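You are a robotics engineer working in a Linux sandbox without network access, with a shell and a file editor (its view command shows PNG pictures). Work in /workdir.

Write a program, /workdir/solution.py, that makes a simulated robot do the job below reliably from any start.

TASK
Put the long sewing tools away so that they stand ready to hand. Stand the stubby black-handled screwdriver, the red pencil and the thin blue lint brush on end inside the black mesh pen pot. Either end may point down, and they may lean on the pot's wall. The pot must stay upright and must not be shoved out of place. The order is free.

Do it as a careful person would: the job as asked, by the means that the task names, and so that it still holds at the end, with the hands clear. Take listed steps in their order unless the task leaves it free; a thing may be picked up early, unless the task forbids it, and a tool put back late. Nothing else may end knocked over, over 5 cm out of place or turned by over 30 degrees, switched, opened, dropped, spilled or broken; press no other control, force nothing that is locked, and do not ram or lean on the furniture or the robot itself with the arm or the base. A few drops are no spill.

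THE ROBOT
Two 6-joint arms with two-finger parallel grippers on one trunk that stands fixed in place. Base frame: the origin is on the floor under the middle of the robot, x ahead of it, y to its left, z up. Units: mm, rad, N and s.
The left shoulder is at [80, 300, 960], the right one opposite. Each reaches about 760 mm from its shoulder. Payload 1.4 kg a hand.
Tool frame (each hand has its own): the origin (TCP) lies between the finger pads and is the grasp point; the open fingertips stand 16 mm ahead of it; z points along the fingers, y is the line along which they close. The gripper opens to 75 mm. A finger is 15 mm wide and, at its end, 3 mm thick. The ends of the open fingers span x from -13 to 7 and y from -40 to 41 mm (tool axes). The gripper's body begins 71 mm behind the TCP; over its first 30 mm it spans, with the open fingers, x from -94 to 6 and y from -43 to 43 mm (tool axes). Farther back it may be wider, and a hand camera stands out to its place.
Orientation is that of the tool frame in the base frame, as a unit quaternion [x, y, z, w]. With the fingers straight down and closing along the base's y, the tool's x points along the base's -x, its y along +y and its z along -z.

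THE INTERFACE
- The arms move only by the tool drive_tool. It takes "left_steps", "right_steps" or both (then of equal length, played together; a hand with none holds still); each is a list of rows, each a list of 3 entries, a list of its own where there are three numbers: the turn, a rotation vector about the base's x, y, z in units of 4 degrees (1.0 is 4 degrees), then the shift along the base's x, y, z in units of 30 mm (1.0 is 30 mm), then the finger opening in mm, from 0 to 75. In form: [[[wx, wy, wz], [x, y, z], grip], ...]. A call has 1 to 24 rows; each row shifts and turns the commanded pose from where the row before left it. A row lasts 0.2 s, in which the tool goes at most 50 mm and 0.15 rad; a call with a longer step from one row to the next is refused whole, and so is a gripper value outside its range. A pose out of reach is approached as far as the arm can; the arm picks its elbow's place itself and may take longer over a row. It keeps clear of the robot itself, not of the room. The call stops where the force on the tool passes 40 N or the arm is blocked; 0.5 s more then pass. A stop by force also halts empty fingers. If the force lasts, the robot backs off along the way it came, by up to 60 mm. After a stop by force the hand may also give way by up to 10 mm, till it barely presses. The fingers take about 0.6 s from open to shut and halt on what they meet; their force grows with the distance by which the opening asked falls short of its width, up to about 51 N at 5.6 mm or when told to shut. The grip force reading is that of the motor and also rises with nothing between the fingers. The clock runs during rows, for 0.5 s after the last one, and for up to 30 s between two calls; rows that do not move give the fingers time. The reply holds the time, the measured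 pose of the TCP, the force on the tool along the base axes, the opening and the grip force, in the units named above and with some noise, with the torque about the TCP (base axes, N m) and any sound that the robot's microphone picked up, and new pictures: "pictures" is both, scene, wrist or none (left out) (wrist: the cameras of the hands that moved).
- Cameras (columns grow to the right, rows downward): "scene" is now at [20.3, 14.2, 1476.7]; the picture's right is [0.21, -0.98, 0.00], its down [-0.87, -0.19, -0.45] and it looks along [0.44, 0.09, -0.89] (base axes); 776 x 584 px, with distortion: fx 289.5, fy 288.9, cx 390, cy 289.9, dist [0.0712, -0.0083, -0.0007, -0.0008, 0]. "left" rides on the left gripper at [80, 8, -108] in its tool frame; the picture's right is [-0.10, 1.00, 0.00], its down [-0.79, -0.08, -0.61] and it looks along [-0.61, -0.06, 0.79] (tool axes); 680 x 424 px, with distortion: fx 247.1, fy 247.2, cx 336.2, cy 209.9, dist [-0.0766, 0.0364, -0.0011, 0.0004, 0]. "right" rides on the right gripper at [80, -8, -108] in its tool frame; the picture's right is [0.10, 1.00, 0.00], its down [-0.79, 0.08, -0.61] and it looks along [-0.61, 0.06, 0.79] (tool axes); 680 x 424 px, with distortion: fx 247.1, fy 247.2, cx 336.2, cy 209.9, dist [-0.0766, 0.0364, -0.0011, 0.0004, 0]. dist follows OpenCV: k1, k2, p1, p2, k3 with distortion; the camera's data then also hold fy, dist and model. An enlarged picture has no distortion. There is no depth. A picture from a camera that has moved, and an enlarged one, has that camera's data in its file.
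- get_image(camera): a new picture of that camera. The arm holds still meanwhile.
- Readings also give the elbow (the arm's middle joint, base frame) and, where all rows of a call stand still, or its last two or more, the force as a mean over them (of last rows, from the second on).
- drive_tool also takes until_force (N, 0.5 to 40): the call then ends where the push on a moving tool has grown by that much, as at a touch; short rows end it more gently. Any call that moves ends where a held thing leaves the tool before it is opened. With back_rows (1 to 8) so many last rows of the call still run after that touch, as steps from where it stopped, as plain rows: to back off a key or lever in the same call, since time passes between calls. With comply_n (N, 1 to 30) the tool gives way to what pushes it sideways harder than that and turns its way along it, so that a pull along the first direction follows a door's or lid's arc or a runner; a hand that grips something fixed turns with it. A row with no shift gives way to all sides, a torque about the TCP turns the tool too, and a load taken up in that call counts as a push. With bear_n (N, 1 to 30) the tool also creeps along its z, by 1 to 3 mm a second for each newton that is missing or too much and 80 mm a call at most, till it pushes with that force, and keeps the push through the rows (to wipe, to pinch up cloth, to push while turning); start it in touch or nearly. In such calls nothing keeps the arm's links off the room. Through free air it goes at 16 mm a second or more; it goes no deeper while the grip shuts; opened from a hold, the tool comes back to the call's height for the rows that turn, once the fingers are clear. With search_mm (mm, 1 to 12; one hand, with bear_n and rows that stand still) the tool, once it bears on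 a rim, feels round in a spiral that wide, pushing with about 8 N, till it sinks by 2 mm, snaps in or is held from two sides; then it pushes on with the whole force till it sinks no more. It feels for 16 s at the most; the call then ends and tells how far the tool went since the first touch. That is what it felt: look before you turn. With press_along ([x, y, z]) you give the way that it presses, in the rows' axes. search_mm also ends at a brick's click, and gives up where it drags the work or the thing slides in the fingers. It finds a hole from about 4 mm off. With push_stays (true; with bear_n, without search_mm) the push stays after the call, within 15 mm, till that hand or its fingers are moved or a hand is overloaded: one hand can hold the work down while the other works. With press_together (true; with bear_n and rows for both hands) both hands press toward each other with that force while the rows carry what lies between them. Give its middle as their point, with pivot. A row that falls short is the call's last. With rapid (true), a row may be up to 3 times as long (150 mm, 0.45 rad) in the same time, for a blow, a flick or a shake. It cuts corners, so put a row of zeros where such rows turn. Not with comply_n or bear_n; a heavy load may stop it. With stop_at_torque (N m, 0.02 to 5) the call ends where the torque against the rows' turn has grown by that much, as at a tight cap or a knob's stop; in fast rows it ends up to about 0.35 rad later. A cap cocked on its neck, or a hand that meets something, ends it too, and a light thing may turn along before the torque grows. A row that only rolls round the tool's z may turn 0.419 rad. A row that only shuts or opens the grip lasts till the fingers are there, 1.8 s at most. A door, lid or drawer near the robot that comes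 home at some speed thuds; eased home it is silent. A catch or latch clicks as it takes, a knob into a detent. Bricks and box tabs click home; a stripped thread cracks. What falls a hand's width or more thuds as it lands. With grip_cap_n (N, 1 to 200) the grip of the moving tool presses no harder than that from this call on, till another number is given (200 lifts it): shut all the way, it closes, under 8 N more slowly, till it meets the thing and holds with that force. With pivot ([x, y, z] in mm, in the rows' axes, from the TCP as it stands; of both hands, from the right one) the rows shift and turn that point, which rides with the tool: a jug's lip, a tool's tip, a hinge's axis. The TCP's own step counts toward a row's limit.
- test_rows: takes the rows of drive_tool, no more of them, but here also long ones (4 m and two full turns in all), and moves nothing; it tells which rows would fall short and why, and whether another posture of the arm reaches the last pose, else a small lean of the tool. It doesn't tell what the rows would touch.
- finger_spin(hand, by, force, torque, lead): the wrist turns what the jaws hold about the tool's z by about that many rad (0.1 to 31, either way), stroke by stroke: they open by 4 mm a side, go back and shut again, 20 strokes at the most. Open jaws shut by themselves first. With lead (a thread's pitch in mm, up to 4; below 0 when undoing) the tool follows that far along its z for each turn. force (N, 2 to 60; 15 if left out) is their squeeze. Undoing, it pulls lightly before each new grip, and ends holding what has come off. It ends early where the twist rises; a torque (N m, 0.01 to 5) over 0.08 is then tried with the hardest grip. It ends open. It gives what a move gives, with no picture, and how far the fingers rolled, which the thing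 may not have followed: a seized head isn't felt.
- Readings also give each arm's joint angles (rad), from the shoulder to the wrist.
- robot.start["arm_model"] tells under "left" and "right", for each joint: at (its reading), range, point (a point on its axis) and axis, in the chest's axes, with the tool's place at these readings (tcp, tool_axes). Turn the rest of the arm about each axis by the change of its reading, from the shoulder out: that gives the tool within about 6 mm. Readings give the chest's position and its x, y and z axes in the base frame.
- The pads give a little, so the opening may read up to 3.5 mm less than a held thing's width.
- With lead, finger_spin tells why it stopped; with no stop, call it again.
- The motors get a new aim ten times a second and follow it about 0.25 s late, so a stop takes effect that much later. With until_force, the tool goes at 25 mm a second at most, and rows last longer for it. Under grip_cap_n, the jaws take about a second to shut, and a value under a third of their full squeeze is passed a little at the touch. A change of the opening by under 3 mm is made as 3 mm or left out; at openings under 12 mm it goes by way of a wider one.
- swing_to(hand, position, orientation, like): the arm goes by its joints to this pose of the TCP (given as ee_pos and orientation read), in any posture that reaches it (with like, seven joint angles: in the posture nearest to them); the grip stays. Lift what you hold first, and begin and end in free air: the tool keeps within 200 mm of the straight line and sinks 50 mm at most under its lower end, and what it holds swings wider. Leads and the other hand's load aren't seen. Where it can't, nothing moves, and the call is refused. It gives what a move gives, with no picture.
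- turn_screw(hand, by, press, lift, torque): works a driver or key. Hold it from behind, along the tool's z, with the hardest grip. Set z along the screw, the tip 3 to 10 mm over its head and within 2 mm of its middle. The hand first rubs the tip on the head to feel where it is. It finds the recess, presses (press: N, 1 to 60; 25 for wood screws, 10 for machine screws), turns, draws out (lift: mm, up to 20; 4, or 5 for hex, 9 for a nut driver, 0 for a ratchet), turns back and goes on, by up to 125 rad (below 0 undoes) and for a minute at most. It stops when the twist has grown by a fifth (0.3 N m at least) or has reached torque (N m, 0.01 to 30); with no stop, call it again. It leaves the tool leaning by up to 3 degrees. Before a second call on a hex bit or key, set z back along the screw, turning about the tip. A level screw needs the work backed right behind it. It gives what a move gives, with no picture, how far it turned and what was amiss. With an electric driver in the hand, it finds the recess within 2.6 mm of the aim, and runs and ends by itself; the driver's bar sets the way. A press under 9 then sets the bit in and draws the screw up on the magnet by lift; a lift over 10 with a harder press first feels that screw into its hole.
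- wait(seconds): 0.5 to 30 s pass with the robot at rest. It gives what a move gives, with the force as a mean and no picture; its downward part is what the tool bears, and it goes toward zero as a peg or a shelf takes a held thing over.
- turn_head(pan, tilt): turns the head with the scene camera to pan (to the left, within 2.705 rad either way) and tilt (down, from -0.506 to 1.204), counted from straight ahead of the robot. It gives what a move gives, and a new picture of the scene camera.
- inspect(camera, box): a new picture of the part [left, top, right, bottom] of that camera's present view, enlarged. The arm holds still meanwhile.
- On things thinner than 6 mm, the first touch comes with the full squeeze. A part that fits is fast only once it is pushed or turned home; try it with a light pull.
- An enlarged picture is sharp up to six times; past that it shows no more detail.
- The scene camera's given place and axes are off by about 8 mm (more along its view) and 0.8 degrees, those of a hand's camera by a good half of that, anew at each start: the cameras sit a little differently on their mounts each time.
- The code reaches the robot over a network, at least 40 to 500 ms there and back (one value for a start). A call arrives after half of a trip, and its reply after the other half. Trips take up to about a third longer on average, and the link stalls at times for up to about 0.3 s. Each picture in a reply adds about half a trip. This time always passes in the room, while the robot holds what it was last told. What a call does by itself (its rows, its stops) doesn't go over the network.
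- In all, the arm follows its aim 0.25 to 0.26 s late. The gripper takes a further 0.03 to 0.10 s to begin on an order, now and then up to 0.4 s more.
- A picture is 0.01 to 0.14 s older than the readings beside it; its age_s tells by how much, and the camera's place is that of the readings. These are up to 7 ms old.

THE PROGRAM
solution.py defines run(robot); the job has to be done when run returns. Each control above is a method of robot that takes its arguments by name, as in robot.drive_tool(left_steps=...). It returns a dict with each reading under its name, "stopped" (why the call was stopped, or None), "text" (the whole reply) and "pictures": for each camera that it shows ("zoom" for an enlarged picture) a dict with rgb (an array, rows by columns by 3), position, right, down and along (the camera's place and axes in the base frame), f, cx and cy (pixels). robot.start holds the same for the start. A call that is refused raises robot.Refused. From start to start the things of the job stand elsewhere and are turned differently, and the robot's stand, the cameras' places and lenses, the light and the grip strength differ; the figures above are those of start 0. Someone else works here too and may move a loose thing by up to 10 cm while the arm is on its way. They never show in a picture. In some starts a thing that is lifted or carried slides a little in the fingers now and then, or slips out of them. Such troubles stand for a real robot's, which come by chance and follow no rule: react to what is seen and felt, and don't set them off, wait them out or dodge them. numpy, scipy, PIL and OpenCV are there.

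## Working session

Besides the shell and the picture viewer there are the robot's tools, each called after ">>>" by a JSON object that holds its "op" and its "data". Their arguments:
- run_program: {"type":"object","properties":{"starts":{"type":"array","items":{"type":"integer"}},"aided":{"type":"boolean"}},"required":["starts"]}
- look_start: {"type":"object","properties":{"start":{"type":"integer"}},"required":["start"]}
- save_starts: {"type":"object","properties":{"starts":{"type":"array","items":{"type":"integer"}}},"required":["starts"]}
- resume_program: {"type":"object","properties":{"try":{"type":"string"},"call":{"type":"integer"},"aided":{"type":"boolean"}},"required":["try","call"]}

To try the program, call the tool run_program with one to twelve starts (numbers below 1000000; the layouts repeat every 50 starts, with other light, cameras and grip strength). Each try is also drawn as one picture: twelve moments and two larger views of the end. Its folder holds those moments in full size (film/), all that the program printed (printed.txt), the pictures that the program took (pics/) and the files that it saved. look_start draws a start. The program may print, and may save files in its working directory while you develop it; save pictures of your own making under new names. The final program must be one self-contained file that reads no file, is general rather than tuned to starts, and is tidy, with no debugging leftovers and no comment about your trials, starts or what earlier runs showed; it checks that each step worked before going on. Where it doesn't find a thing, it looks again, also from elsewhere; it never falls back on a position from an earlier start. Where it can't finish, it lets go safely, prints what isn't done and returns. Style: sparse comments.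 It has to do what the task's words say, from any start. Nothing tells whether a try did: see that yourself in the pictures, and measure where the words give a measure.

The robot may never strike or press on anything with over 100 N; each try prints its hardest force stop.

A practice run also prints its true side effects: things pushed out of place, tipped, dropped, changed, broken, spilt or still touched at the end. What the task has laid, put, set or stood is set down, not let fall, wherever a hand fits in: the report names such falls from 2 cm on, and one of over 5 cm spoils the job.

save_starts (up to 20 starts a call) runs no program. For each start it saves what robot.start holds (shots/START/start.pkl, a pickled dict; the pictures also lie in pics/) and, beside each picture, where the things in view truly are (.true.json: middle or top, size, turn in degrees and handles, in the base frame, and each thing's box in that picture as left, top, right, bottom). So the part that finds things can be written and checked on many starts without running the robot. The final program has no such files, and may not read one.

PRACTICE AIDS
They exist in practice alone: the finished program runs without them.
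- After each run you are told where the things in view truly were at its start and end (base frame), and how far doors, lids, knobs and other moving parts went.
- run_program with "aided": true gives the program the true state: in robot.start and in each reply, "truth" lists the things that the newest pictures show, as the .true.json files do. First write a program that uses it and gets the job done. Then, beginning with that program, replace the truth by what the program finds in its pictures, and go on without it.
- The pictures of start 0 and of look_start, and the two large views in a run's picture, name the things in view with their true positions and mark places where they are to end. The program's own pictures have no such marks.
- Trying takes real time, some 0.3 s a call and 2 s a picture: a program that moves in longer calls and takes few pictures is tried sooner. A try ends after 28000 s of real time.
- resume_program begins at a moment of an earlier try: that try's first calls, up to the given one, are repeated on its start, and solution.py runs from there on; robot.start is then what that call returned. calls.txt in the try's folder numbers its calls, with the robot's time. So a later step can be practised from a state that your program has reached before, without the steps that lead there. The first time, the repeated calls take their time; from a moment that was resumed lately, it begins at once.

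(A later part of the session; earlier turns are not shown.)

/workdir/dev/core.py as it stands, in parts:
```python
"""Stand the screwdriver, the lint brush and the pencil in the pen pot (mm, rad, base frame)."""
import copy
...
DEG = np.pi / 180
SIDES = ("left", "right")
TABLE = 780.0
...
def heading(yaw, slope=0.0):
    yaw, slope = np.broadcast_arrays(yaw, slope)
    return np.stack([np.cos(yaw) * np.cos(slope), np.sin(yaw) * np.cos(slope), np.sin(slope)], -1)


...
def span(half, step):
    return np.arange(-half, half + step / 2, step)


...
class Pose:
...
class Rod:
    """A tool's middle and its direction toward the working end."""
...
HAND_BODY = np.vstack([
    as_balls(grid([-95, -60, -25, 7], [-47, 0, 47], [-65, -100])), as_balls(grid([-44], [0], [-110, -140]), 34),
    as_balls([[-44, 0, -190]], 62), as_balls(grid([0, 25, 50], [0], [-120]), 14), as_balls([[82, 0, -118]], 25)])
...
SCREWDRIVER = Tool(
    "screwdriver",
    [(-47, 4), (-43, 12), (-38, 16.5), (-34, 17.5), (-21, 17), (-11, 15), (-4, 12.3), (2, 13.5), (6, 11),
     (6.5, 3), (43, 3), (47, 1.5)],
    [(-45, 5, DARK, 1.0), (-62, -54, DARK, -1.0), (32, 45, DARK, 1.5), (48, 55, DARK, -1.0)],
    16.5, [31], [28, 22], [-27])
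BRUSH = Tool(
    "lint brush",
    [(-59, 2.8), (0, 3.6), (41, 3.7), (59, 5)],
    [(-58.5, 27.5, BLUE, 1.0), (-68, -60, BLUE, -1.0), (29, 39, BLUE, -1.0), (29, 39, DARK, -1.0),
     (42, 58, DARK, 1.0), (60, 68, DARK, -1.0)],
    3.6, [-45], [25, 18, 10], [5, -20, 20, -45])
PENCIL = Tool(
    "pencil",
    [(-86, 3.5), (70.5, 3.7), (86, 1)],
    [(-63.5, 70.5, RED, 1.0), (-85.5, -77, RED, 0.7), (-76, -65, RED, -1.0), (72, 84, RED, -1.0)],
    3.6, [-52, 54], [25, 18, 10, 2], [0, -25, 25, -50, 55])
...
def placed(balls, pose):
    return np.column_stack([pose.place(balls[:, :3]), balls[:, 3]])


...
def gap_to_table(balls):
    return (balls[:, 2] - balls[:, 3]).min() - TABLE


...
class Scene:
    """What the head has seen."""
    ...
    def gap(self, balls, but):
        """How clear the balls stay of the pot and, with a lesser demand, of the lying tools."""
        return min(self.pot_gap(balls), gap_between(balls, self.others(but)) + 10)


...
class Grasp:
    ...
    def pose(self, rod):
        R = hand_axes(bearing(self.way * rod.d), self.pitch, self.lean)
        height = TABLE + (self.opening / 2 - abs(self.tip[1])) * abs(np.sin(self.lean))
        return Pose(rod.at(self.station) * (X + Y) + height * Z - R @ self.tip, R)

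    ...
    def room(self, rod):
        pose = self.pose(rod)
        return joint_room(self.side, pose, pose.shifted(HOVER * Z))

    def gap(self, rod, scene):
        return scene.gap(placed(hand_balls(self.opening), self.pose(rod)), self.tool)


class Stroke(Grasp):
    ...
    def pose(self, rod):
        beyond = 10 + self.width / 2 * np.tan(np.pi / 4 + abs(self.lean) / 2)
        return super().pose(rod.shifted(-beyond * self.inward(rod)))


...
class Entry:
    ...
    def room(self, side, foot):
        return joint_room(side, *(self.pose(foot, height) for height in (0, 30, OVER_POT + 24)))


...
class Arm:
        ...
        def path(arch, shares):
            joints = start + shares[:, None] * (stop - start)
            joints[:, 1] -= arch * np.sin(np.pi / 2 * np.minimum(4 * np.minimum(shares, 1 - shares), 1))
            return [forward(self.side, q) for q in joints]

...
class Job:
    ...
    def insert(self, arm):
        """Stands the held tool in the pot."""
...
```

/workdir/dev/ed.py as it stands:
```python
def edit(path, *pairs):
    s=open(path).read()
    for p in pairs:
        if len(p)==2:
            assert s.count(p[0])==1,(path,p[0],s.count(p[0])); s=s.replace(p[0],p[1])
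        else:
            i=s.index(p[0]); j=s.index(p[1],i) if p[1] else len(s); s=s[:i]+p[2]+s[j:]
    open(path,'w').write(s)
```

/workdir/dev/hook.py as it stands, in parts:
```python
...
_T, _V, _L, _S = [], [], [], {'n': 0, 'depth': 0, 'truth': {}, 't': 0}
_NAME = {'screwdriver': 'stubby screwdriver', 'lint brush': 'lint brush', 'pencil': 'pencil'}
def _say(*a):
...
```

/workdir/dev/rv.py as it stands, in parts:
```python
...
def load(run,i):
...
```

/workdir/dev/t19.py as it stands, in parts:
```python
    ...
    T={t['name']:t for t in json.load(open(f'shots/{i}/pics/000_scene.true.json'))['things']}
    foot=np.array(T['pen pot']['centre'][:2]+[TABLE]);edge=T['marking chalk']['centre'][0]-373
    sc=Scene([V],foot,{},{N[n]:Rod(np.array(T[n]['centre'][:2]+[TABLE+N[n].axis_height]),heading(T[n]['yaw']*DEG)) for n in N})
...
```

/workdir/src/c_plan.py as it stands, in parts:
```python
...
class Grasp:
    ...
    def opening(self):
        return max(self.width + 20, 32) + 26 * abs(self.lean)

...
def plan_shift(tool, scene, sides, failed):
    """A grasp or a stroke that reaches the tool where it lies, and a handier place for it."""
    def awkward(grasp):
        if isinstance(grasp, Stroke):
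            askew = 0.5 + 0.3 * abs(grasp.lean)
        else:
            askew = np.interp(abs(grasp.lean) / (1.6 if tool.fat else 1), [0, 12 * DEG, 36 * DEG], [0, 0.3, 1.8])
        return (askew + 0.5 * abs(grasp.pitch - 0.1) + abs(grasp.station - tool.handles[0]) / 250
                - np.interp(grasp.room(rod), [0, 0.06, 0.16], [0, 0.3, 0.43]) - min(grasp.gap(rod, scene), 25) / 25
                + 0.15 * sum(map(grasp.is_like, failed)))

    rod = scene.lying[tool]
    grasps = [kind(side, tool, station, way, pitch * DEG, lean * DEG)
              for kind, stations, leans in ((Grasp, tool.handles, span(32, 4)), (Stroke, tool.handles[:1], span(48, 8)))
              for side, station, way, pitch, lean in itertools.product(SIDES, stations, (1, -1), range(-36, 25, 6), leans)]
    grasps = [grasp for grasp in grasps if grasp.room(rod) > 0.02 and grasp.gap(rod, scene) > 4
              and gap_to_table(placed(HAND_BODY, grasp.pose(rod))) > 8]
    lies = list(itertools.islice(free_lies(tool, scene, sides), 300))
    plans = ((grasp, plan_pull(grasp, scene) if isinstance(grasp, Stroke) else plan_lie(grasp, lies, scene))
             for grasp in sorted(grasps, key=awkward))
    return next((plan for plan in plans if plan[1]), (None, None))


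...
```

```bash
cd /workdir && cat > dev/t20.py <<'EOF'
from core import *
import json,time,sys
N={'stubby screwdriver':SCREWDRIVER,'lint brush':BRUSH,'pencil':PENCIL}
class V: camera=Pose(np.array([33,0,1488.]),np.eye(3))
T={t['name']:t for t in json.load(open(f'shots/26/pics/000_scene.true.json'))['things']}
foot=np.array(T['pen pot']['centre'][:2]+[TABLE]);edge=T['marking chalk']['centre'][0]-373
print(foot,edge,[(n,T[n]['centre'],T[n]['yaw']) for n in N])
sc=Scene([V],foot,{},{N[n]:Rod(np.array(T[n]['centre'][:2]+[TABLE+N[n].axis_height]),heading(T[n]['yaw']*DEG)) for n in N})
m=np.zeros((1000,1200),np.uint8);m[int(edge):int(edge)+315,:1000]=1;cv2.circle(m,(int(foot[1]+600),int(foot[0])),45,0,-1)
sc.is_bare=lambda p:m[p[...,0].astype(int),p[...,1].astype(int)+600]>0
tool=SCREWDRIVER;rod=sc.lying[tool]=Rod(np.array([674,-12,796.5]),heading(128*DEG))
gs=[kind(side, tool, -27, way, pitch * DEG, lean * DEG) for kind in (Grasp,Stroke) for side, way, pitch, lean in itertools.product(SIDES,(1, -1), range(-36, 25, 6), span(56,8))]
gs=[(round(g.room(rod),2),round(g.gap(rod,sc)),round(gap_to_table(placed(HAND_BODY,g.pose(rod)))),type(g).__name__,g.side,g.way,round(g.pitch/DEG),round(g.lean/DEG)) for g in gs]
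for g in sorted(gs,reverse=True)[:30]: print(g)
EOF
python3 dev/t20.py; python3 - <<'EOF'
import json
for i in range(30):
    T={t['name']:t for t in json.load(open(f'/workdir/shots/{i}/pics/000_scene.true.json'))['things']}
    print(i,[round(v) for v in T['pen pot']['centre'][:2]],[([round(v) for v in T[n]['centre'][:2]],round(T[n]['yaw'])) for n in ('stubby screwdriver','lint brush','pencil')])
EOF
```

```text
[499.  25. 780.] 401.0 [('stubby screwdriver', [659.0, -91.0, 796.0], 122.0), ('lint brush', [606.0, -213.0, 784.0], -166.0), ('pencil', [626.0, 211.0, 784.0], -115.0)]
(np.float64(0.27), 0, 33, 'Grasp', 'right', 1, -30, -56)
(np.float64(0.27), -10, 30, 'Grasp', 'right', 1, -36, -56)
(np.float64(0.25), 7, 34, 'Grasp', 'right', -1, 6, 56)
(np.float64(0.25), -4, 35, 'Grasp', 'right', 1, -24, -56)
(np.float64(0.24), 26, 39, 'Grasp', 'right', -1, 0, 56)
(np.float64(0.24), -12, 28, 'Grasp', 'right', -1, 12, 56)
(np.float64(0.23), 35, 39, 'Grasp', 'right', -1, -6, 56)
(np.float64(0.23), -4, 37, 'Grasp', 'right', 1, -18, -56)
(np.float64(0.22), -24, 21, 'Grasp', 'right', -1, 18, 56)
(np.float64(0.21), 41, 38, 'Grasp', 'right', -1, -12, 56)
(np.float64(0.19), 2, 38, 'Grasp', 'right', 1, -12, -56)
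(np.float64(0.19), -31, 15, 'Grasp', 'right', -1, 24, 56)
(np.float64(0.16), 48, 37, 'Grasp', 'right', -1, -18, 56)
(np.float64(0.15), 6, 40, 'Grasp', 'right', 1, -30, -48)
(np.float64(0.15), 0, 37, 'Grasp', 'right', 1, -36, -48)
(np.float64(0.14), 9, 39, 'Grasp', 'right', 1, -6, -56)
(np.float64(0.13), 2, 43, 'Grasp', 'right', 1, -24, -48)
(np.float64(0.13), 2, 41, 'Grasp', 'right', -1, 6, 48)
(np.float64(0.12), 20, 48, 'Grasp', 'right', -1, 0, 48)
(np.float64(0.12), -2, 34, 'Grasp', 'right', -1, 12, 48)
(np.float64(0.11), 57, 35, 'Grasp', 'right', -1, -24, 56)
(np.float64(0.11), 2, 45, 'Grasp', 'right', 1, -18, -48)
(np.float64(0.11), -9, 26, 'Grasp', 'right', -1, 18, 48)
(np.float64(0.1), 35, 47, 'Grasp', 'right', -1, -6, 48)
(np.float64(0.09), 18, 39, 'Grasp', 'right', 1, 0, -56)
(np.float64(0.09), -17, 18, 'Grasp', 'right', -1, 24, 48)
(np.float64(0.08), 41, 46, 'Grasp', 'right', -1, -12, 48)
(np.float64(0.07), 6, 46, 'Grasp', 'right', 1, -12, -48)
(np.float64(0.04), 68, 33, 'Grasp', 'right', -1, -30, 56)
(np.float64(0.03), 49, 45, 'Grasp', 'right', -1, -18, 48)
0 [579, 34] [([485, -168], 155), ([643, -74], -87), ([679, 232], -98)]
1 [487, 118] [([471, -261], -167), ([500, -125], -23), ([584, 270], 62)]
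2 [639, 21] [([497, -67], -67), ([628, -268], -98), ([640, 196], -100)]
3 [587, -31] [([430, 2], 39), ([592, -202], -177), ([516, 232], 118)]
4 [509, -20] [([472, -187], -23), ([441, -108], 11), ([377, 217], 97)]
5 [462, 56] [([489, -121], -44), ([619, -159], -114), ([558, 299], 150)]
6 [474, 10] [([428, -104], 159), ([606, -69], 99), ([570, 207], -8)]
7 [462, -2] [([505, -228], 34), ([600, -188], -117), ([485, 261], -90)]
8 [634, -71] [([486, -179], -68), ([578, -303], -174), ([551, 113], 2)]
9 [497, -35] [([461, -279], 18), ([529, -137], -12), ([630, 289], -123)]
10 [496, 78] [([427, -267], -78), ([566, -286], -152), ([534, 206], -29)]
11 [620, -67] [([603, -177], 47), ([512, -203], 87), ([503, 39], 21)]
12 [584, 13] [([480, -65], 92), ([635, -230], 111), ([541, 280], 15)]
13 [505, -79] [([403, -227], 74), ([509, -311], -75), ([534, 197], -85)]
14 [488, -48] [([488, -309], 153), ([603, -207], -30), ([543, 178], 28)]
15 [458, 15] [([514, -191], -82), ([582, -32], 34), ([635, 152], 96)]
16 [536, 39] [([436, -175], 135), ([564, -215], -100), ([387, 126], -50)]
17 [583, 41] [([642, -203], -10), ([512, -107], 169), ([613, 261], 171)]
18 [437, 152] [([400, -232], 9), ([517, -20], -97), ([553, 273], -151)]
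19 [526, 15] [([511, -203], 91), ([583, -262], -53), ([558, 219], -179)]
20 [490, 110] [([454, -129], 98), ([600, -116], 123), ([555, 269], -127)]
21 [467, -16] [([431, -132], 49), ([500, -256], -144), ([461, 200], -94)]
22 [510, -15] [([428, -263], -41), ([589, -109], -81), ([471, 272], 117)]
23 [589, -90] [([473, -128], 101), ([558, -232], 79), ([576, 369], -48)]
24 [544, 67] [([388, -265], 54), ([513, -265], -116), ([416, 73], -78)]
25 [544, 53] [([449, -68], -46), ([461, -182], -177), ([459, 208], 98)]
26 [499, 25] [([659, -91], 122), ([606, -213], -166), ([626, 211], -115)]
27 [555, -11] [([583, -243], 169), ([665, -235], 100), ([602, 130], -133)]
28 [394, -50] [([425, -271], -141), ([572, -338], -123), ([442, 164], 90)]
29 [593, -5] [([455, -12], -3), ([560, -202], 79), ([488, 283], 18)]
```

```bash
cd /workdir && cat > /tmp/e.py <<'EOF'
import sys; sys.path.insert(0,'dev')
from ed import edit
edit('src/c_plan.py',
("        return max(self.width + 20, 32) + 26 * abs(self.lean)","        return min(max(self.width + 20, 32) + 26 * abs(self.lean), 75.0)"),
("    grasps = [kind(side, tool, station","    lies = list(",'''    leans = (0, 4, -4, 8, -8, 12, -12, 18, -18, 24, -24, 32, -32, 40, -40, 48, -48)
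    grasps = [kind(side, tool, station, way, pitch * DEG, lean * DEG) for kind, side, station, way, pitch, lean
              in itertools.product((Grasp, Stroke), SIDES, tool.handles, (1, -1), range(-36, 25, 6), leans)]
    grasps = [grasp for grasp in grasps if grasp.room(rod) > 0.02 and grasp.gap(rod, scene) > 4
              and gap_to_table(placed(HAND_BODY, grasp.pose(rod))) > 8]
'''),
("askew = 0.5 + 0.3 * abs(grasp.lean)","askew = 0.5 + 0.3 * abs(grasp.lean) + abs(grasp.station - tool.rest) / 150"),
("[0, 12 * DEG, 36 * DEG], [0, 0.3, 1.8])","[0, 12 * DEG, 48 * DEG], [0, 0.3, 2.5])"))
EOF
python3 /tmp/e.py && python3 dev/build.py dev/hook.py && (python3 dev/t19.py 0 0 2 6 22 26 27 > /tmp/a.txt & python3 dev/t19.py 70 0 6 7 14 20 26 > /tmp/b.txt; wait; cat /tmp/a.txt /tmp/b.txt)
```

```text
0  Gr s-27 p-6 l0 r0.12 g95;  | Sr s20 p18 l-32 r0.15 g26 pull130; Gr s5 p6 l0 r0.15 g46;  | Sl s0 p6 l40 r0.17 g75 pull130;  18
2   | Sr s5 p6 l-24 r0.20 g158 pull115;  | Sl s0 p6 l32 r0.20 g70 pull130;  11
6  Gr s-27 p0 l0 r0.19 g36;  | Sr s5 p24 l-24 r0.10 g33 pull130;  | Gl s0 p-24 l0 r0.23 g108;  14
22  | Gr s5 p12 l-12 r0.03 g27;  |  5
26 Sr s-27 p6 l48 r0.13 g45 pull130; Gr s-27 p0 l8 r0.18 g29;  | Gr s5 p-30 l0 r0.22 g155;  | Sl s0 p6 l-24 r0.20 g59 pull115;  18
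27 Gr s-27 p-30 l0 r0.19 g44;  | Sr s5 p6 l-40 r0.23 g100 pull130;  | Sl s0 p6 l40 r0.20 g85 pull85;  13
0   | Gr s20 p24 l-32 r0.07 g23;  | Sl s0 p6 l-40 r0.15 g125 pull130;  9
6  Gr s-27 p6 l0 r0.13 g94;  | Sr s-20 p-24 l48 r0.23 g27 pull40; Sr s5 p-36 l32 r0.07 g24 pull130;  | Gl s0 p-6 l0 r0.17 g91;  19
7  Gr s-27 p-6 l0 r0.20 g57;  | Gr s5 p-36 l8 r0.07 g94;  |  10
14 Gr s-27 p-24 l0 r0.24 g49;  | Sr s5 p6 l-48 r0.18 g78 pull100; Gr s5 p-12 l0 r0.19 g82;  | Gl s0 p-36 l0 r0.12 g94;  18
20 Gr s-27 p6 l4 r0.15 g41;  | Sr s5 p6 l-24 r0.21 g38 pull100;  |  10
26 Gr s-27 p12 l40 r0.05 g36;  | Gr s5 p-24 l0 r0.12 g87;  | Sl s0 p6 l-24 r0.14 g104 pull130;  14
```

>>> {"op": "run_program", "data": {"starts": [0,27], "aided": true}}

```text
start 0: the program ran to its end; ended at 472 s after 315 calls; force stops 0; side effects: none; picture: runs/017_start0/film.png
truly, at the start (base frame, mm): stubby screwdriver middle [485.0, -168.0, 796.0], turned 155.0 degrees; pen pot middle [579.0, 34.0, 829.0], turned -174.0 degrees; pencil middle [679.0, 232.0, 784.0], turned -98.0 degrees; lint brush middle [643.0, -74.0, 784.0], turned -87.0 degrees; marking chalk middle [771.0, 289.0, 783.0], turned -20.0 degrees; marking chalk middle [774.0, 361.0, 783.0], turned -70.0 degrees; calico swatch middle [774.0, -133.0, 780.0], its own corners [[707.0, -81.0, 781.0], [711.0, -180.0, 780.0], [840.0, -182.0, 780.0], [835.0, -84.0, 781.0]], 100% lying open; cotton swatch middle [783.0, 147.0, 780.0], its own corners [[729.0, 212.0, 780.0], [711.0, 115.0, 782.0], [836.0, 84.0, 780.0], [854.0, 181.0, 780.0]], 100% lying open
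truly, at the end (base frame, mm): stubby screwdriver middle [593.0, 45.0, 832.0], turned 42.0 degrees; pen pot middle [581.0, 35.0, 829.0], turned -174.0 degrees; pencil middle [579.0, 18.0, 855.0], turned 112.0 degrees; lint brush middle [561.0, 28.0, 843.0], turned -97.0 degrees
truly, parts that move: front machine bobbin cover slides from 0 (shut) to 32 (open) mm: 0 at the start, 0 to 0 on the way, 0 at the end; tweezers leg turns from 0 (shut) to 3 (open) degrees: -0 at the start, -0 to -0 on the way, -0 at the end; front machine presser foot slides from 0 (shut) to 9 (open) mm: -0 at the start, -0 to -0 on the way, -0 at the end; front machine reverse lever slides from 0 (shut) to 13 (open) mm: -0 at the start, -0 to -0 on the way, -0 at the end; front machine stitch length dial turns from 0 (shut) to 120 (open) degrees: 40 at the start, 40 to 40 on the way, 40 at the end; front machine stitch dial turns from 0 (shut) to 180 (open) degrees: 0 at the start, 0 to 0 on the way, 0 at the end; front machine tension dial turns from 0 (shut) to 200 (open) degrees: 80 at the start, 80 to 80 on the way, 80 at the end; front machine threader grip turns from 0 (shut) to 10 (open) degrees: -0 at the start, -0 to -0 on the way, -0 at the end
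All three tools stand in the pot.

start 27: the program ran to its end; ended at 782 s after 447 calls; force stops 0; side effects: none; picture: runs/017_start27/film.png
truly, at the start (base frame, mm): stubby screwdriver middle [583.0, -243.0, 796.0], turned 169.0 degrees; pen pot middle [555.0, -11.0, 829.0], turned 92.0 degrees; pencil middle [602.0, 130.0, 784.0], turned -133.0 degrees; lint brush middle [665.0, -235.0, 784.0], turned 100.0 degrees; marking chalk middle [774.0, 311.0, 783.0], turned -70.0 degrees; marking chalk middle [771.0, 239.0, 783.0], turned -20.0 degrees; calico swatch middle [774.0, -183.0, 780.0], its own corners [[707.0, -131.0, 781.0], [711.0, -230.0, 780.0], [840.0, -232.0, 780.0], [835.0, -134.0, 781.0]], 100% lying open; cotton swatch middle [783.0, 97.0, 780.0], its own corners [[729.0, 162.0, 780.0], [711.0, 65.0, 782.0], [836.0, 34.0, 780.0], [854.0, 131.0, 780.0]], 100% lying open
truly, at the end (base frame, mm): stubby screwdriver middle [572.0, 7.0, 829.0], turned 49.0 degrees; pen pot middle [558.0, -10.0, 829.0], turned 92.0 degrees; pencil middle [540.0, -1.0, 857.0], turned 117.0 degrees; lint brush middle [552.0, -5.0, 834.0], turned -130.0 degrees
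truly, parts that move: front machine bobbin cover slides from 0 (shut) to 32 (open) mm: 0 at the start, 0 to 0 on the way, 0 at the end; front machine threader grip turns from 0 (shut) to 10 (open) degrees: -0 at the start, -0 to -0 on the way, -0 at the end; front machine needle bar slides from 0 (shut) to 32 (open) mm: 0 at the start, 0 to 0 on the way, 0 at the end; front machine needle clamp screw turns from 0 (shut) to 180 (open) degrees: 0 at the start, 0 to 0 on the way, 0 at the end; front machine presser foot slides from 0 (shut) to 9 (open) mm: -0 at the start, -0 to -0 on the way, -0 at the end; front machine presser foot lever turns from 0 (shut) to 62 (open) degrees: -0 at the start, -0 to -0 on the way, -0 at the end; tweezers leg turns from 0 (shut) to 3 (open) degrees: -0 at the start, -0 to -0 on the way, -0 at the end; front machine reverse lever slides from 0 (shut) to 13 (open) mm: -0 at the start, -0 to -0 on the way, -0 at the end
Trying again: the screwdriver may have been moved
Trying again: the screwdriver is not in the fingers
Trying again: the screwdriver is not in the fingers
Trying again: the screwdriver is not in the fingers
Trying again: the pencil may have been moved
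Trying again: the pencil may have been moved
Trying again: the pencil may have been moved
Trying again: the pencil may have been moved
All three tools stand in the pot.
```

```bash
cd /workdir && cut -c1-230 runs/017_start27/trace.txt | grep -vE "^\[[0-9]+\] (side|find_pot|mount|entry)" | head -150
```

```text
[7] find_lying v3 pencil [602.3 124.6 783.6] yaw -134 tilt 90 score 88.0 q 0.89 1.00  true [602.0, 130.0, 784.0] yaw -133.0 tilt 0
[7] find_lying v4 screwdriver [ 569.8 -239.5  798.2] yaw 166 tilt 87 score 33.1 q 0.76 1.00  true [583.0, -243.0, 796.0] yaw 169.0 tilt 0
[7] find_lying v4 lint brush [ 662.  -236.6  783.6] yaw 103 tilt 87 score 66.7 q 0.85 1.00  true [665.0, -235.0, 784.0] yaw 100.0 tilt 0
[7] SHIFT screwdriver Grasp right s-27 w1 p-30 l0 ([540.0, -300.0], 120, np.float64(0.24), 50)
[10] find_lying v5 screwdriver [ 566.2 -241.3  805.1] yaw 169 tilt 81 score 28.4 q 0.69 1.00  true [583.0, -243.0, 796.0] yaw 169.0 tilt 0
[22] lower True at [ 592.5 -246.2  776.9] off [ 0.1 -0. ] to 755.00 tips 776.78 F 6.60
[23] fit_lying v6 screwdriver [ 580.6 -242.5  790.8] yaw 169 tilt 85 score 9.1 q 0.58 1.00 moved [14.4 -1.3 -7.1] [ -2.6 -13.3  -0.7] 
[38] lower True at [ 608.  -247.7  776.6] off [1.1 0.1] to 755.00 tips 776.58 F 6.50
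[39] fit_lying v7 screwdriver [ 576.4 -243.1  792.4] yaw 168 tilt 89 score 14.7 q 0.53 1.00 moved [-4.2 -0.6  1.8] [ 0.7  3.4 -0.4] 
[40] grip 0.00 -> 35.30
[41] picked [ 26.   0. -15.] -30 plan [ 21.1   0.  -11.8] offset [-3.5 -0. ] w 35.30
[53] lower True at [ 554.1 -323.7  779.2] off [ 0.6 -0.3] to 755.00 tips 779.11 F 5.20
[54] grip 54.46 -> 54.60
[59] find_lying v8 pencil [599.3 125.4 783.6] yaw -134 tilt 89 score 88.1 q 0.89 1.00  true [602.0, 130.0, 784.0] yaw -133.0 tilt 0
[59] find_lying v9 screwdriver [ 516.7 -283.3  803.7] yaw 124 tilt 76 score 25.0 q 0.62 1.00  true [540.0, -300.0, 796.0] yaw 118.0 tilt 0
[59] find_lying v9 lint brush [ 658.6 -236.7  783.6] yaw 102 tilt 87 score 67.5 q 0.86 1.00  true [665.0, -235.0, 784.0] yaw 100.0 tilt 0
[59] POT GRASP screwdriver Grasp right s31 w-1 p28 l0 room 0.23 gap 81.89
[61] find_lying v10 screwdriver [ 540.9 -298.8  791.5] yaw 118 tilt 83 score 49.8 q 0.89 1.00  true [540.0, -300.0, 796.0] yaw 118.0 tilt 0
[61] SETBACK the screwdriver may have been moved
[64] find_lying v11 pencil [599.3 125.4 783.6] yaw -134 tilt 89 score 87.9 q 0.89 1.00  true [602.0, 130.0, 784.0] yaw -133.0 tilt 0
[64] find_lying v12 screwdriver [ 516.6 -283.1  803.8] yaw 124 tilt 76 score 25.0 q 0.63 1.00  true [540.0, -300.0, 796.0] yaw 118.0 tilt 0
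[64] find_lying v12 lint brush [ 658.6 -236.7  783.6] yaw 102 tilt 87 score 67.3 q 0.86 1.00  true [665.0, -235.0, 784.0] yaw 100.0 tilt 0
[64] POT GRASP screwdriver Grasp right s31 w-1 p28 l0 room 0.30 gap 61.17
[66] find_lying v13 screwdriver [ 542.4 -299.5  791.6] yaw 119 tilt 83 score 51.0 q 0.89 1.00  true [540.0, -300.0, 796.0] yaw 118.0 tilt 0
[77] lower True at [ 528.4 -272.5  780.8] off [0.9 0.1] to 755.00 tips 780.56 F 4.00
[78] fit_lying v14 screwdriver [ 543.  -299.2  791.3] yaw 118 tilt 79 score 46.2 q 0.84 1.00 moved [ 0.6  0.3 -2.1] [-3.5 -2.  -0.8] 
[79] grip 0.00 -> 5.60
[80] STOPPED stopped in row 7 (right hand): the held thing left the tool; the commanded pose is now the measured one
[80] SETBACK the screwdriver is not in the fingers
[81] grip 20.00 -> 19.90
[85] find_lying v15 pencil [621.2 107.5 783.6] yaw -134 tilt 89 score 88.0 q 0.89 1.00  true [602.0, 130.0, 784.0] yaw -133.0 tilt 0
[85] find_lying v16 screwdriver [ 538.8 -314.4  796. ] yaw 118 tilt 89 score 21.8 q 0.53 1.00  true [529.0, -301.0, 796.0] yaw 118.0 tilt 0
[85] find_lying v16 lint brush [ 680.5 -255.   783.6] yaw 101 tilt 88 score 67.6 q 0.86 1.00  true [665.0, -235.0, 784.0] yaw 100.0 tilt 0
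[85] POT GRASP screwdriver Grasp right s31 w-1 p28 l0 room 0.25 gap 76.42
[87] find_lying v17 screwdriver [ 531.  -302.1  791.4] yaw 119 tilt 81 score 49.3 q 0.87 1.00  true [529.0, -301.0, 796.0] yaw 118.0 tilt 0
[98] lower True at [ 517.5 -275.9  780.3] off [ 1.1 -0.8] to 755.00 tips 780.24 F 5.90
[99] fit_lying v18 screwdriver [ 531.8 -300.5  791.3] yaw 118 tilt 80 score 45.4 q 0.82 1.00 moved [ 0.8  1.5 -0.6] [-1.  -0.7 -0.6] 
[100] grip 0.00 -> 5.60
[101] picked [26.  -0.  19.9] -161 plan [31.1  0.  16. ] offset [10.4 -5.2] w 5.60
[102] STOPPED stopped in row 6 (right hand): the held thing left the tool; the commanded pose is now the measured one
[102] SETBACK the screwdriver is not in the fingers
[105] find_lying v19 pencil [617.1 113.6 783.6] yaw -134 tilt 89 score 87.7 q 0.88 1.00  true [602.0, 130.0, 784.0] yaw -133.0 tilt 0
[105] find_lying v20 screwdriver [ 470.6 -264.4  794.4] yaw 85 tilt 86 score 20.0 q 0.46 1.00  true [461.0, -256.0, 789.0] yaw 84.0 tilt 166
[105] find_lying v20 lint brush [ 676.6 -248.7  783.6] yaw 102 tilt 88 score 67.7 q 0.86 1.00  true [665.0, -235.0, 784.0] yaw 100.0 tilt 0
[105] SHIFT screwdriver Grasp right s-27 w-1 p6 l0 ([560.0, -340.0], -120, np.float64(0.42), 121)
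[107] find_lying v21 screwdriver [ 459.5 -262.5  793.8] yaw 86 tilt 85 score 11.7 q 0.35 1.00  true [461.0, -256.0, 789.0] yaw 84.0 tilt 166
[118] lower True at [ 457.9 -289.8  778.1] off [ 0.3 -0.5] to 755.00 tips 777.53 F 6.70
[119] fit_lying v22 screwdriver [ 466.2 -262.3  796.1] yaw 69 tilt 86 score 1.9 q 0.21 0.72 moved [6.6 0.3 4.7] [  8.8  -2.1 -16.5] 
[120] grip 0.00 -> 41.20
[121] picked [-27.5  -0.   -5.4] -170 plan [-26.7   0.   -3.2] offset [ 3.9 -9.8] w 34.40
[135] lower True at [ 547.8 -274.1  778.6] off [ 0.8 -0.2] to 755.00 tips 778.26 F 4.20
[136] grip 54.46 -> 54.00
[141] find_lying v23 pencil [613.1 115.3 783.6] yaw -134 tilt 89 score 87.8 q 0.88 1.00  true [602.0, 130.0, 784.0] yaw -133.0 tilt 0
[141] find_lying v24 screwdriver [ 542.5 -314.5  796.3] yaw -114 tilt 90 score 22.8 q 0.48 1.00  true [540.0, -307.0, 789.0] yaw -109.0 tilt 166
[141] find_lying v24 lint brush [ 672.6 -246.7  783.6] yaw 102 tilt 88 score 67.1 q 0.86 1.00  true [665.0, -235.0, 784.0] yaw 100.0 tilt 0
[141] POT GRASP screwdriver Grasp right s31 w-1 p28 l0 room 0.34 gap 147.08
[144] find_lying v25 screwdriver [ 538.6 -303.5  791.7] yaw -108 tilt 84 score 47.7 q 0.85 1.00  true [540.0, -307.0, 789.0] yaw -109.0 tilt 166
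[156] lower True at [ 528.9 -332.1  778.4] off [-0.2  0.7] to 755.00 tips 778.41 F 5.40
[157] fit_lying v26 screwdriver [ 540.  -304.1  789.3] yaw -108 tilt 79 score 48.1 q 0.86 1.00 moved [ 1.4 -0.5 -2.3] [ 4.2 -1.4  0.4] 
[158] grip 0.00 -> 5.60
[159] picked [27.5  0.  20.7] -162 plan [31.1  0.  16. ] offset [3.7 2. ] w 5.60
[160] STOPPED stopped in row 9 (right hand): the held thing left the tool; the commanded pose is now the measured one
[160] SETBACK the screwdriver is not in the fingers
[164] find_lying v27 pencil [609.9 117.7 783.6] yaw -134 tilt 90 score 87.8 q 0.88 1.00  true [602.0, 130.0, 784.0] yaw -133.0 tilt 0
[164] find_lying v28 screwdriver [ 523.3 -309.3  789.3] yaw -86 tilt 76 score 26.6 q 0.59 1.00  true [519.0, -295.0, 789.0] yaw -93.0 tilt 166
[164] find_lying v28 lint brush [ 669.4 -244.5  783.6] yaw 102 tilt 88 score 68.1 q 0.87 1.00  true [665.0, -235.0, 784.0] yaw 100.0 tilt 0
[164] POT GRASP screwdriver Grasp right s31 w-1 p28 l-7 room 0.11 gap 146.05
[167] find_lying v29 screwdriver [ 515.7 -294.   793.3] yaw -92 tilt 87 score 49.0 q 0.87 1.00  true [519.0, -295.0, 789.0] yaw -93.0 tilt 166
[181] lower True at [ 515.8 -324.8  781.7] off [1.  0.1] to 756.95 tips 779.09 F 5.00
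[182] fit_lying v30 screwdriver [ 518.1 -294.6  789.9] yaw -91 tilt 79 score 45.4 q 0.83 1.00 moved [ 2.4 -0.5 -4. ] [ 7.8 -0.3  0.8] 
[183] grip 0.00 -> 5.60
[184] picked [27.7  0.  21.9] -162 plan [31.1  0.  16. ] offset [2.8 8.7] w 5.60
[194] carried v34 score 30.94 turn [-0.3 -6.2  1.1] tip moved [ 2.3 -3.2  5.5] ERR [-3.3 -2.2  6.3]
[197] reach err [-1.2  0.8 -2.3]
[199] carried v36 score 25.63 turn [ 0.1  0.1 -0.1] tip moved [ 0.  -0.   1.6] ERR [-2.9 -1.5  7.9]
[199] line_up bias [ 0.3 10.6 -8.6] w 5.60
[216] lower False at [559.4  -4.5 789.5] off [ 0.1 -0.1] to 791.42 tips 856.97 F 0.70
[220] lower True at [563.4  -2.2 783.6] off [4.2 2.2] to 777.42 tips 851.28 F 3.40
[221] grip 14.60 -> 14.60
[230] standing [40, 42, 44] screwdriver score 34.25 [12.8 16.7 49.6] lean 14 [11, 3, 20] ERR [-1.2 -0.3  0.6]
[230] find_lying v38 pencil [606.8 120.2 783.6] yaw -134 tilt 90 score 87.8 q 0.88 1.00  true [602.0, 130.0, 784.0] yaw -133.0 tilt 0
[230] find_lying v39 screwdriver [ 646.4 -225.8  800.2] yaw 102 tilt 83 score 11.4 q 0.33 1.00  true [572.0, 7.0, 829.0] yaw 49.0 tilt 115
[230] find_lying v39 lint brush [ 666.1 -242.1  783.6] yaw 101 tilt 89 score 68.0 q 0.86 1.00  true [665.0, -235.0, 784.0] yaw 100.0 tilt 0
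[230] SHIFT lint brush Stroke right s5 w-1 p6 l32 ([538.5425787854783, -267.10607546261764], 101, np.float64(0.14), 72)
[232] find_lying v45 lint brush [ 668.  -235.4  782.4] yaw 101 tilt 89 score 49.1 q 0.86 0.72  true [665.0, -235.0, 784.0] yaw 100.0 tilt 0
[243] lower True at [ 682.4 -227.3  777.4] off [-0.9  0.1] to 755.00 tips 776.12 F 4.80
[255] standing [48, 50, 52] screwdriver score 32.87 [12.4 16.4 49.4] lean 15 [11, 2, 20] ERR [-1.6 -0.6  0.4]
[255] find_lying v46 pencil [607.7 122.7 783.6] yaw -134 tilt 90 score 87.9 q 0.89 1.00  true [602.0, 130.0, 784.0] yaw -133.0 tilt 0
[255] find_lying v47 screwdriver [ 521.4 -249.6  798.2] yaw 100 tilt 87 score 10.0 q 0.31 1.00  true [572.0, 7.0, 829.0] yaw 49.0 tilt 115
[255] find_lying v47 lint brush [ 537.  -265.3  783.6] yaw 102 tilt 88 score 68.1 q 0.88 1.00  true [534.0, -262.0, 784.0] yaw 102.0 tilt 0
[255] POT GRASP lint brush Grasp right s-45 w1 p10 l-7 room 0.11 gap 176.74
[258] find_lying v53 lint brush [ 530.3 -261.8  781. ] yaw 103 tilt 87 score 76.9 q 0.94 0.97  true [534.0, -262.0, 784.0] yaw 102.0 tilt 0
[269] lower True at [ 541.3 -305.2  781. ] off [0.6 0.4] to 756.95 tips 778.53 F 5.00
[270] fit_lying v54 lint brush [ 532.1 -261.3  782.1] yaw 104 tilt 86 score 73.9 q 0.98 0.90 moved [1.7 0.5 0. ] [0.7 0.2 0.2] 
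[271] grip 0.00 -> 6.40
[272] picked [40.8  0.  21. ] 7 plan [41.6  0.  20.3] offset [-1.9  0.8] w 6.40
[281] carried v58 score 45.47 turn [ 0.  -6.3 -0.4] tip moved [1.2 1.4 1. ] ERR [-0.3 -0.3  1.4]
[285] carried v60 score 46.50 turn [-0.   0.2  0.2] tip moved [-1.3  1.6  0.1] ERR [ 0.1 -0.3  1. ]
[285] line_up bias [ 5.7  5.8 -3.2] w 6.40
[302] lower False at [559.3 -20.8 796.6] off [-0.4  0.1] to 796.80 tips 890.33 F 2.10
[306] lower False at [559.6 -22.1 782.7] off [0.7 0.3] to 782.80 tips 876.44 F 2.20
[307] grip 20.40 -> 20.40
[316] standing [64, 66, 68] screwdriver score 15.36 [12.6 16.7 49.4] lean 15 [0, 2, 13] ERR [-1.4 -0.3  0.4]
[316] standing [64, 66, 68] lint brush score 68.08 [-2.6 -0.4 52.9] lean 34 [20, 17, 31] ERR [-0.6 -2.4 -2.1]
[316] find_lying v62 pencil [606.3 124.9 783.6] yaw -134 tilt 89 score 87.9 q 0.88 1.00  true [602.0, 130.0, 784.0] yaw -133.0 tilt 0
[316] SHIFT pencil Stroke left s0 w1 p6 l40 ([534.7029114266549, 194.66902089504794], -134, np.float64(0.16), 85)
[319] find_lying v69 pencil [582.1 102.7 787.6] yaw -133 tilt 84 score 62.0 q 0.71 0.82  true [602.0, 130.0, 784.0] yaw -133.0 tilt 0
[319] SETBACK the pencil may have been moved
[328] standing [72, 74, 76] screwdriver score 16.06 [12.7 16.9 49.4] lean 15 [0, 2, 14] ERR [-1.3 -0.1  0.4]
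[328] standing [72, 74, 76] lint brush score 72.67 [-2.3 -0.3 53.1] lean 34 [19, 19, 35] ERR [-0.3 -2.3 -1.9]
[328] find_lying v70 pencil [606.4 125.  783.6] yaw -134 tilt 89 score 87.9 q 0.89 1.00  true [602.0, 130.0, 784.0] yaw -133.0 tilt 0
[328] SHIFT pencil Grasp left s-50 w-1 p12 l-12 ([500.0, 140.0], -90, np.float64(0.06), 35)
[330] find_lying v77 pencil [600.9 129.  787.6] yaw -130 tilt 84 score 85.2 q 0.82 1.00  true [602.0, 130.0, 784.0] yaw -133.0 tilt 0
[330] SETBACK the pencil may have been moved
[338] standing [80, 82, 84] screwdriver score 15.69 [12.8 17.4 49.6] lean 14 [0, 2, 13] ERR [-1.2  0.4  0.6]
[338] standing [80, 82, 84] lint brush score 70.10 [-2.3 -0.4 53.1] lean 34 [18, 19, 33] ERR [-0.3 -2.4 -1.9]
[338] find_lying v78 pencil [606.2 122.2 783.6] yaw -134 tilt 90 score 88.0 q 0.89 1.00  true [602.0, 130.0, 784.0] yaw -133.0 tilt 0
[338] SHIFT pencil Stroke left s0 w-1 p6 l-48 ([534.1851166776731, 191.56654196013744], -134, np.float64(0.19), 30)
[340] find_lying v85 pencil [612.8 144.1 787.6] yaw -129 tilt 88 score 31.9 q 0.55 0.61  true [602.0, 130.0, 784.0] yaw -133.0 tilt 0
[340] SETBACK the pencil may have been moved
[341] grip 59.90 -> 59.90
[350] standing [88, 90, 92] screwdriver score 15.63 [12.8 17.2 49.6] lean 14 [0, 2, 13] ERR [-1.2  0.2  0.6]
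[350] standing [88, 90, 92] lint brush score 70.07 [-2.4 -0.4 53. ] lean 34 [19, 18, 33] ERR [-0.4 -2.4 -2. ]
[350] find_lying v86 pencil [606.2 122.2 783.6] yaw -134 tilt 90 score 88.0 q 0.89 1.00  true [602.0, 130.0, 784.0] yaw -133.0 tilt 0
[350] SHIFT pencil Stroke left s0 w1 p-6 l32 ([534.9083807275002, 206.74535713852356], -129, np.float64(0.2), 44)
[353] find_lying v93 pencil [593.1 113.5 787.6] yaw -133 tilt 82 score 70.1 q 0.87 0.78  true [602.0, 130.0, 784.0] yaw -133.0 tilt 0
[353] SETBACK the pencil may have been moved
[362] standing [96, 98, 100] screwdriver score 14.38 [12.7 17.  49.5] lean 15 [0, 2, 12] ERR [-1.3  0.   0.5]
[362] standing [96, 98, 100] lint brush score 67.68 [-2.9 -0.5 52.6] lean 34 [20, 17, 32] ERR [-0.9 -2.5 -2.4]
[362] find_lying v94 pencil [606.4 125.  783.6] yaw -134 tilt 89 score 87.9 q 0.89 1.00  true [602.0, 130.0, 784.0] yaw -133.0 tilt 0
[362] SHIFT pencil Stroke left s0 w1 p-18 l24 ([534.7993902021608, 194.77789158781428], -134, np.float64(0.16), 27)
[365] find_lying v101 pencil [602.4 124.5 787.6] yaw -131 tilt 85 score 72.2 q 0.84 0.87  true [602.0, 130.0, 784.0] yaw -133.0 tilt 0
[376] lower True at [614.  114.  780.7] off [-0.1 -0.1] to 755.00 tips 779.74 F 5.80
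[388] standing [104, 106, 108] screwdriver score 20.12 [12.9 17.2 49.6] lean 14 [0, 2, 18] ERR [-1.1  0.2  0.6]
[388] standing [104, 106, 108] lint brush score 70.12 [-2.3 -0.4 53. ] lean 34 [19, 19, 33] ERR [-0.3 -2.4 -2. ]
[388] find_lying v102 pencil [533.6 192.2 783.6] yaw -131 tilt 90 score 87.7 q 0.89 1.00  true [528.0, 197.0, 784.0] yaw -130.0 tilt 0
[388] POT GRASP pencil Grasp left s54 w-1 p25 l0 room 0.34 gap 57.10
[390] find_lying v109 pencil [526.4 198.7 785.5] yaw -128 tilt 89 score 99.9 q 0.91 0.96  true [528.0, 197.0, 784.0] yaw -130.0 tilt 0
[400] lower True at [494.2 156.  783.9] off [ 0.8 -0. ] to 755.00 tips 783.90 F 5.80
[401] fit_lying v110 pencil [524.9 198.6 787.5] yaw -128 tilt 90 score 84.0 q 0.90 0.83 moved [-1.5 -0.2  0. ] [ 0.3 -0.2  0. ] 
[402] grip 0.00 -> 6.20
[403] picked [43.8 -0.  35.4] -153 plan [46.5  0.  35.6] offset [-3.3  6.3] w 6.20
[411] reach err [-1.1 -0.7 -4. ]
[413] carried v114 score 52.07 turn [-1.3  1.1  2.6] tip moved [ 7.5  2.8 -3.5] ERR [ 0.2 -0.7 -0.6]
[416] carried v116 score 49.56 turn [-0.   0.3  0. ] tip moved [-0.   1.5  0.1] ERR [1.  0.3 0.4]
[416] line_up bias [-3.2  2.   3.6] w 6.20
[433] lower False at [560.9 -31.3 803. ] off [-0.2 -0.2] to 803.57 tips 931.21 F 1.80
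[437] lower False at [561.8 -30.9 788.4] off [ 0.1 -0.1] to 789.57 tips 916.54 F 2.20
[438] grip 20.20 -> 20.20
[447] standing [120, 122, 124] screwdriver score 22.80 [13.3 12.  48.2] lean 20 [0, 1, 22] ERR [-0.7 -5.  -0.8]
```

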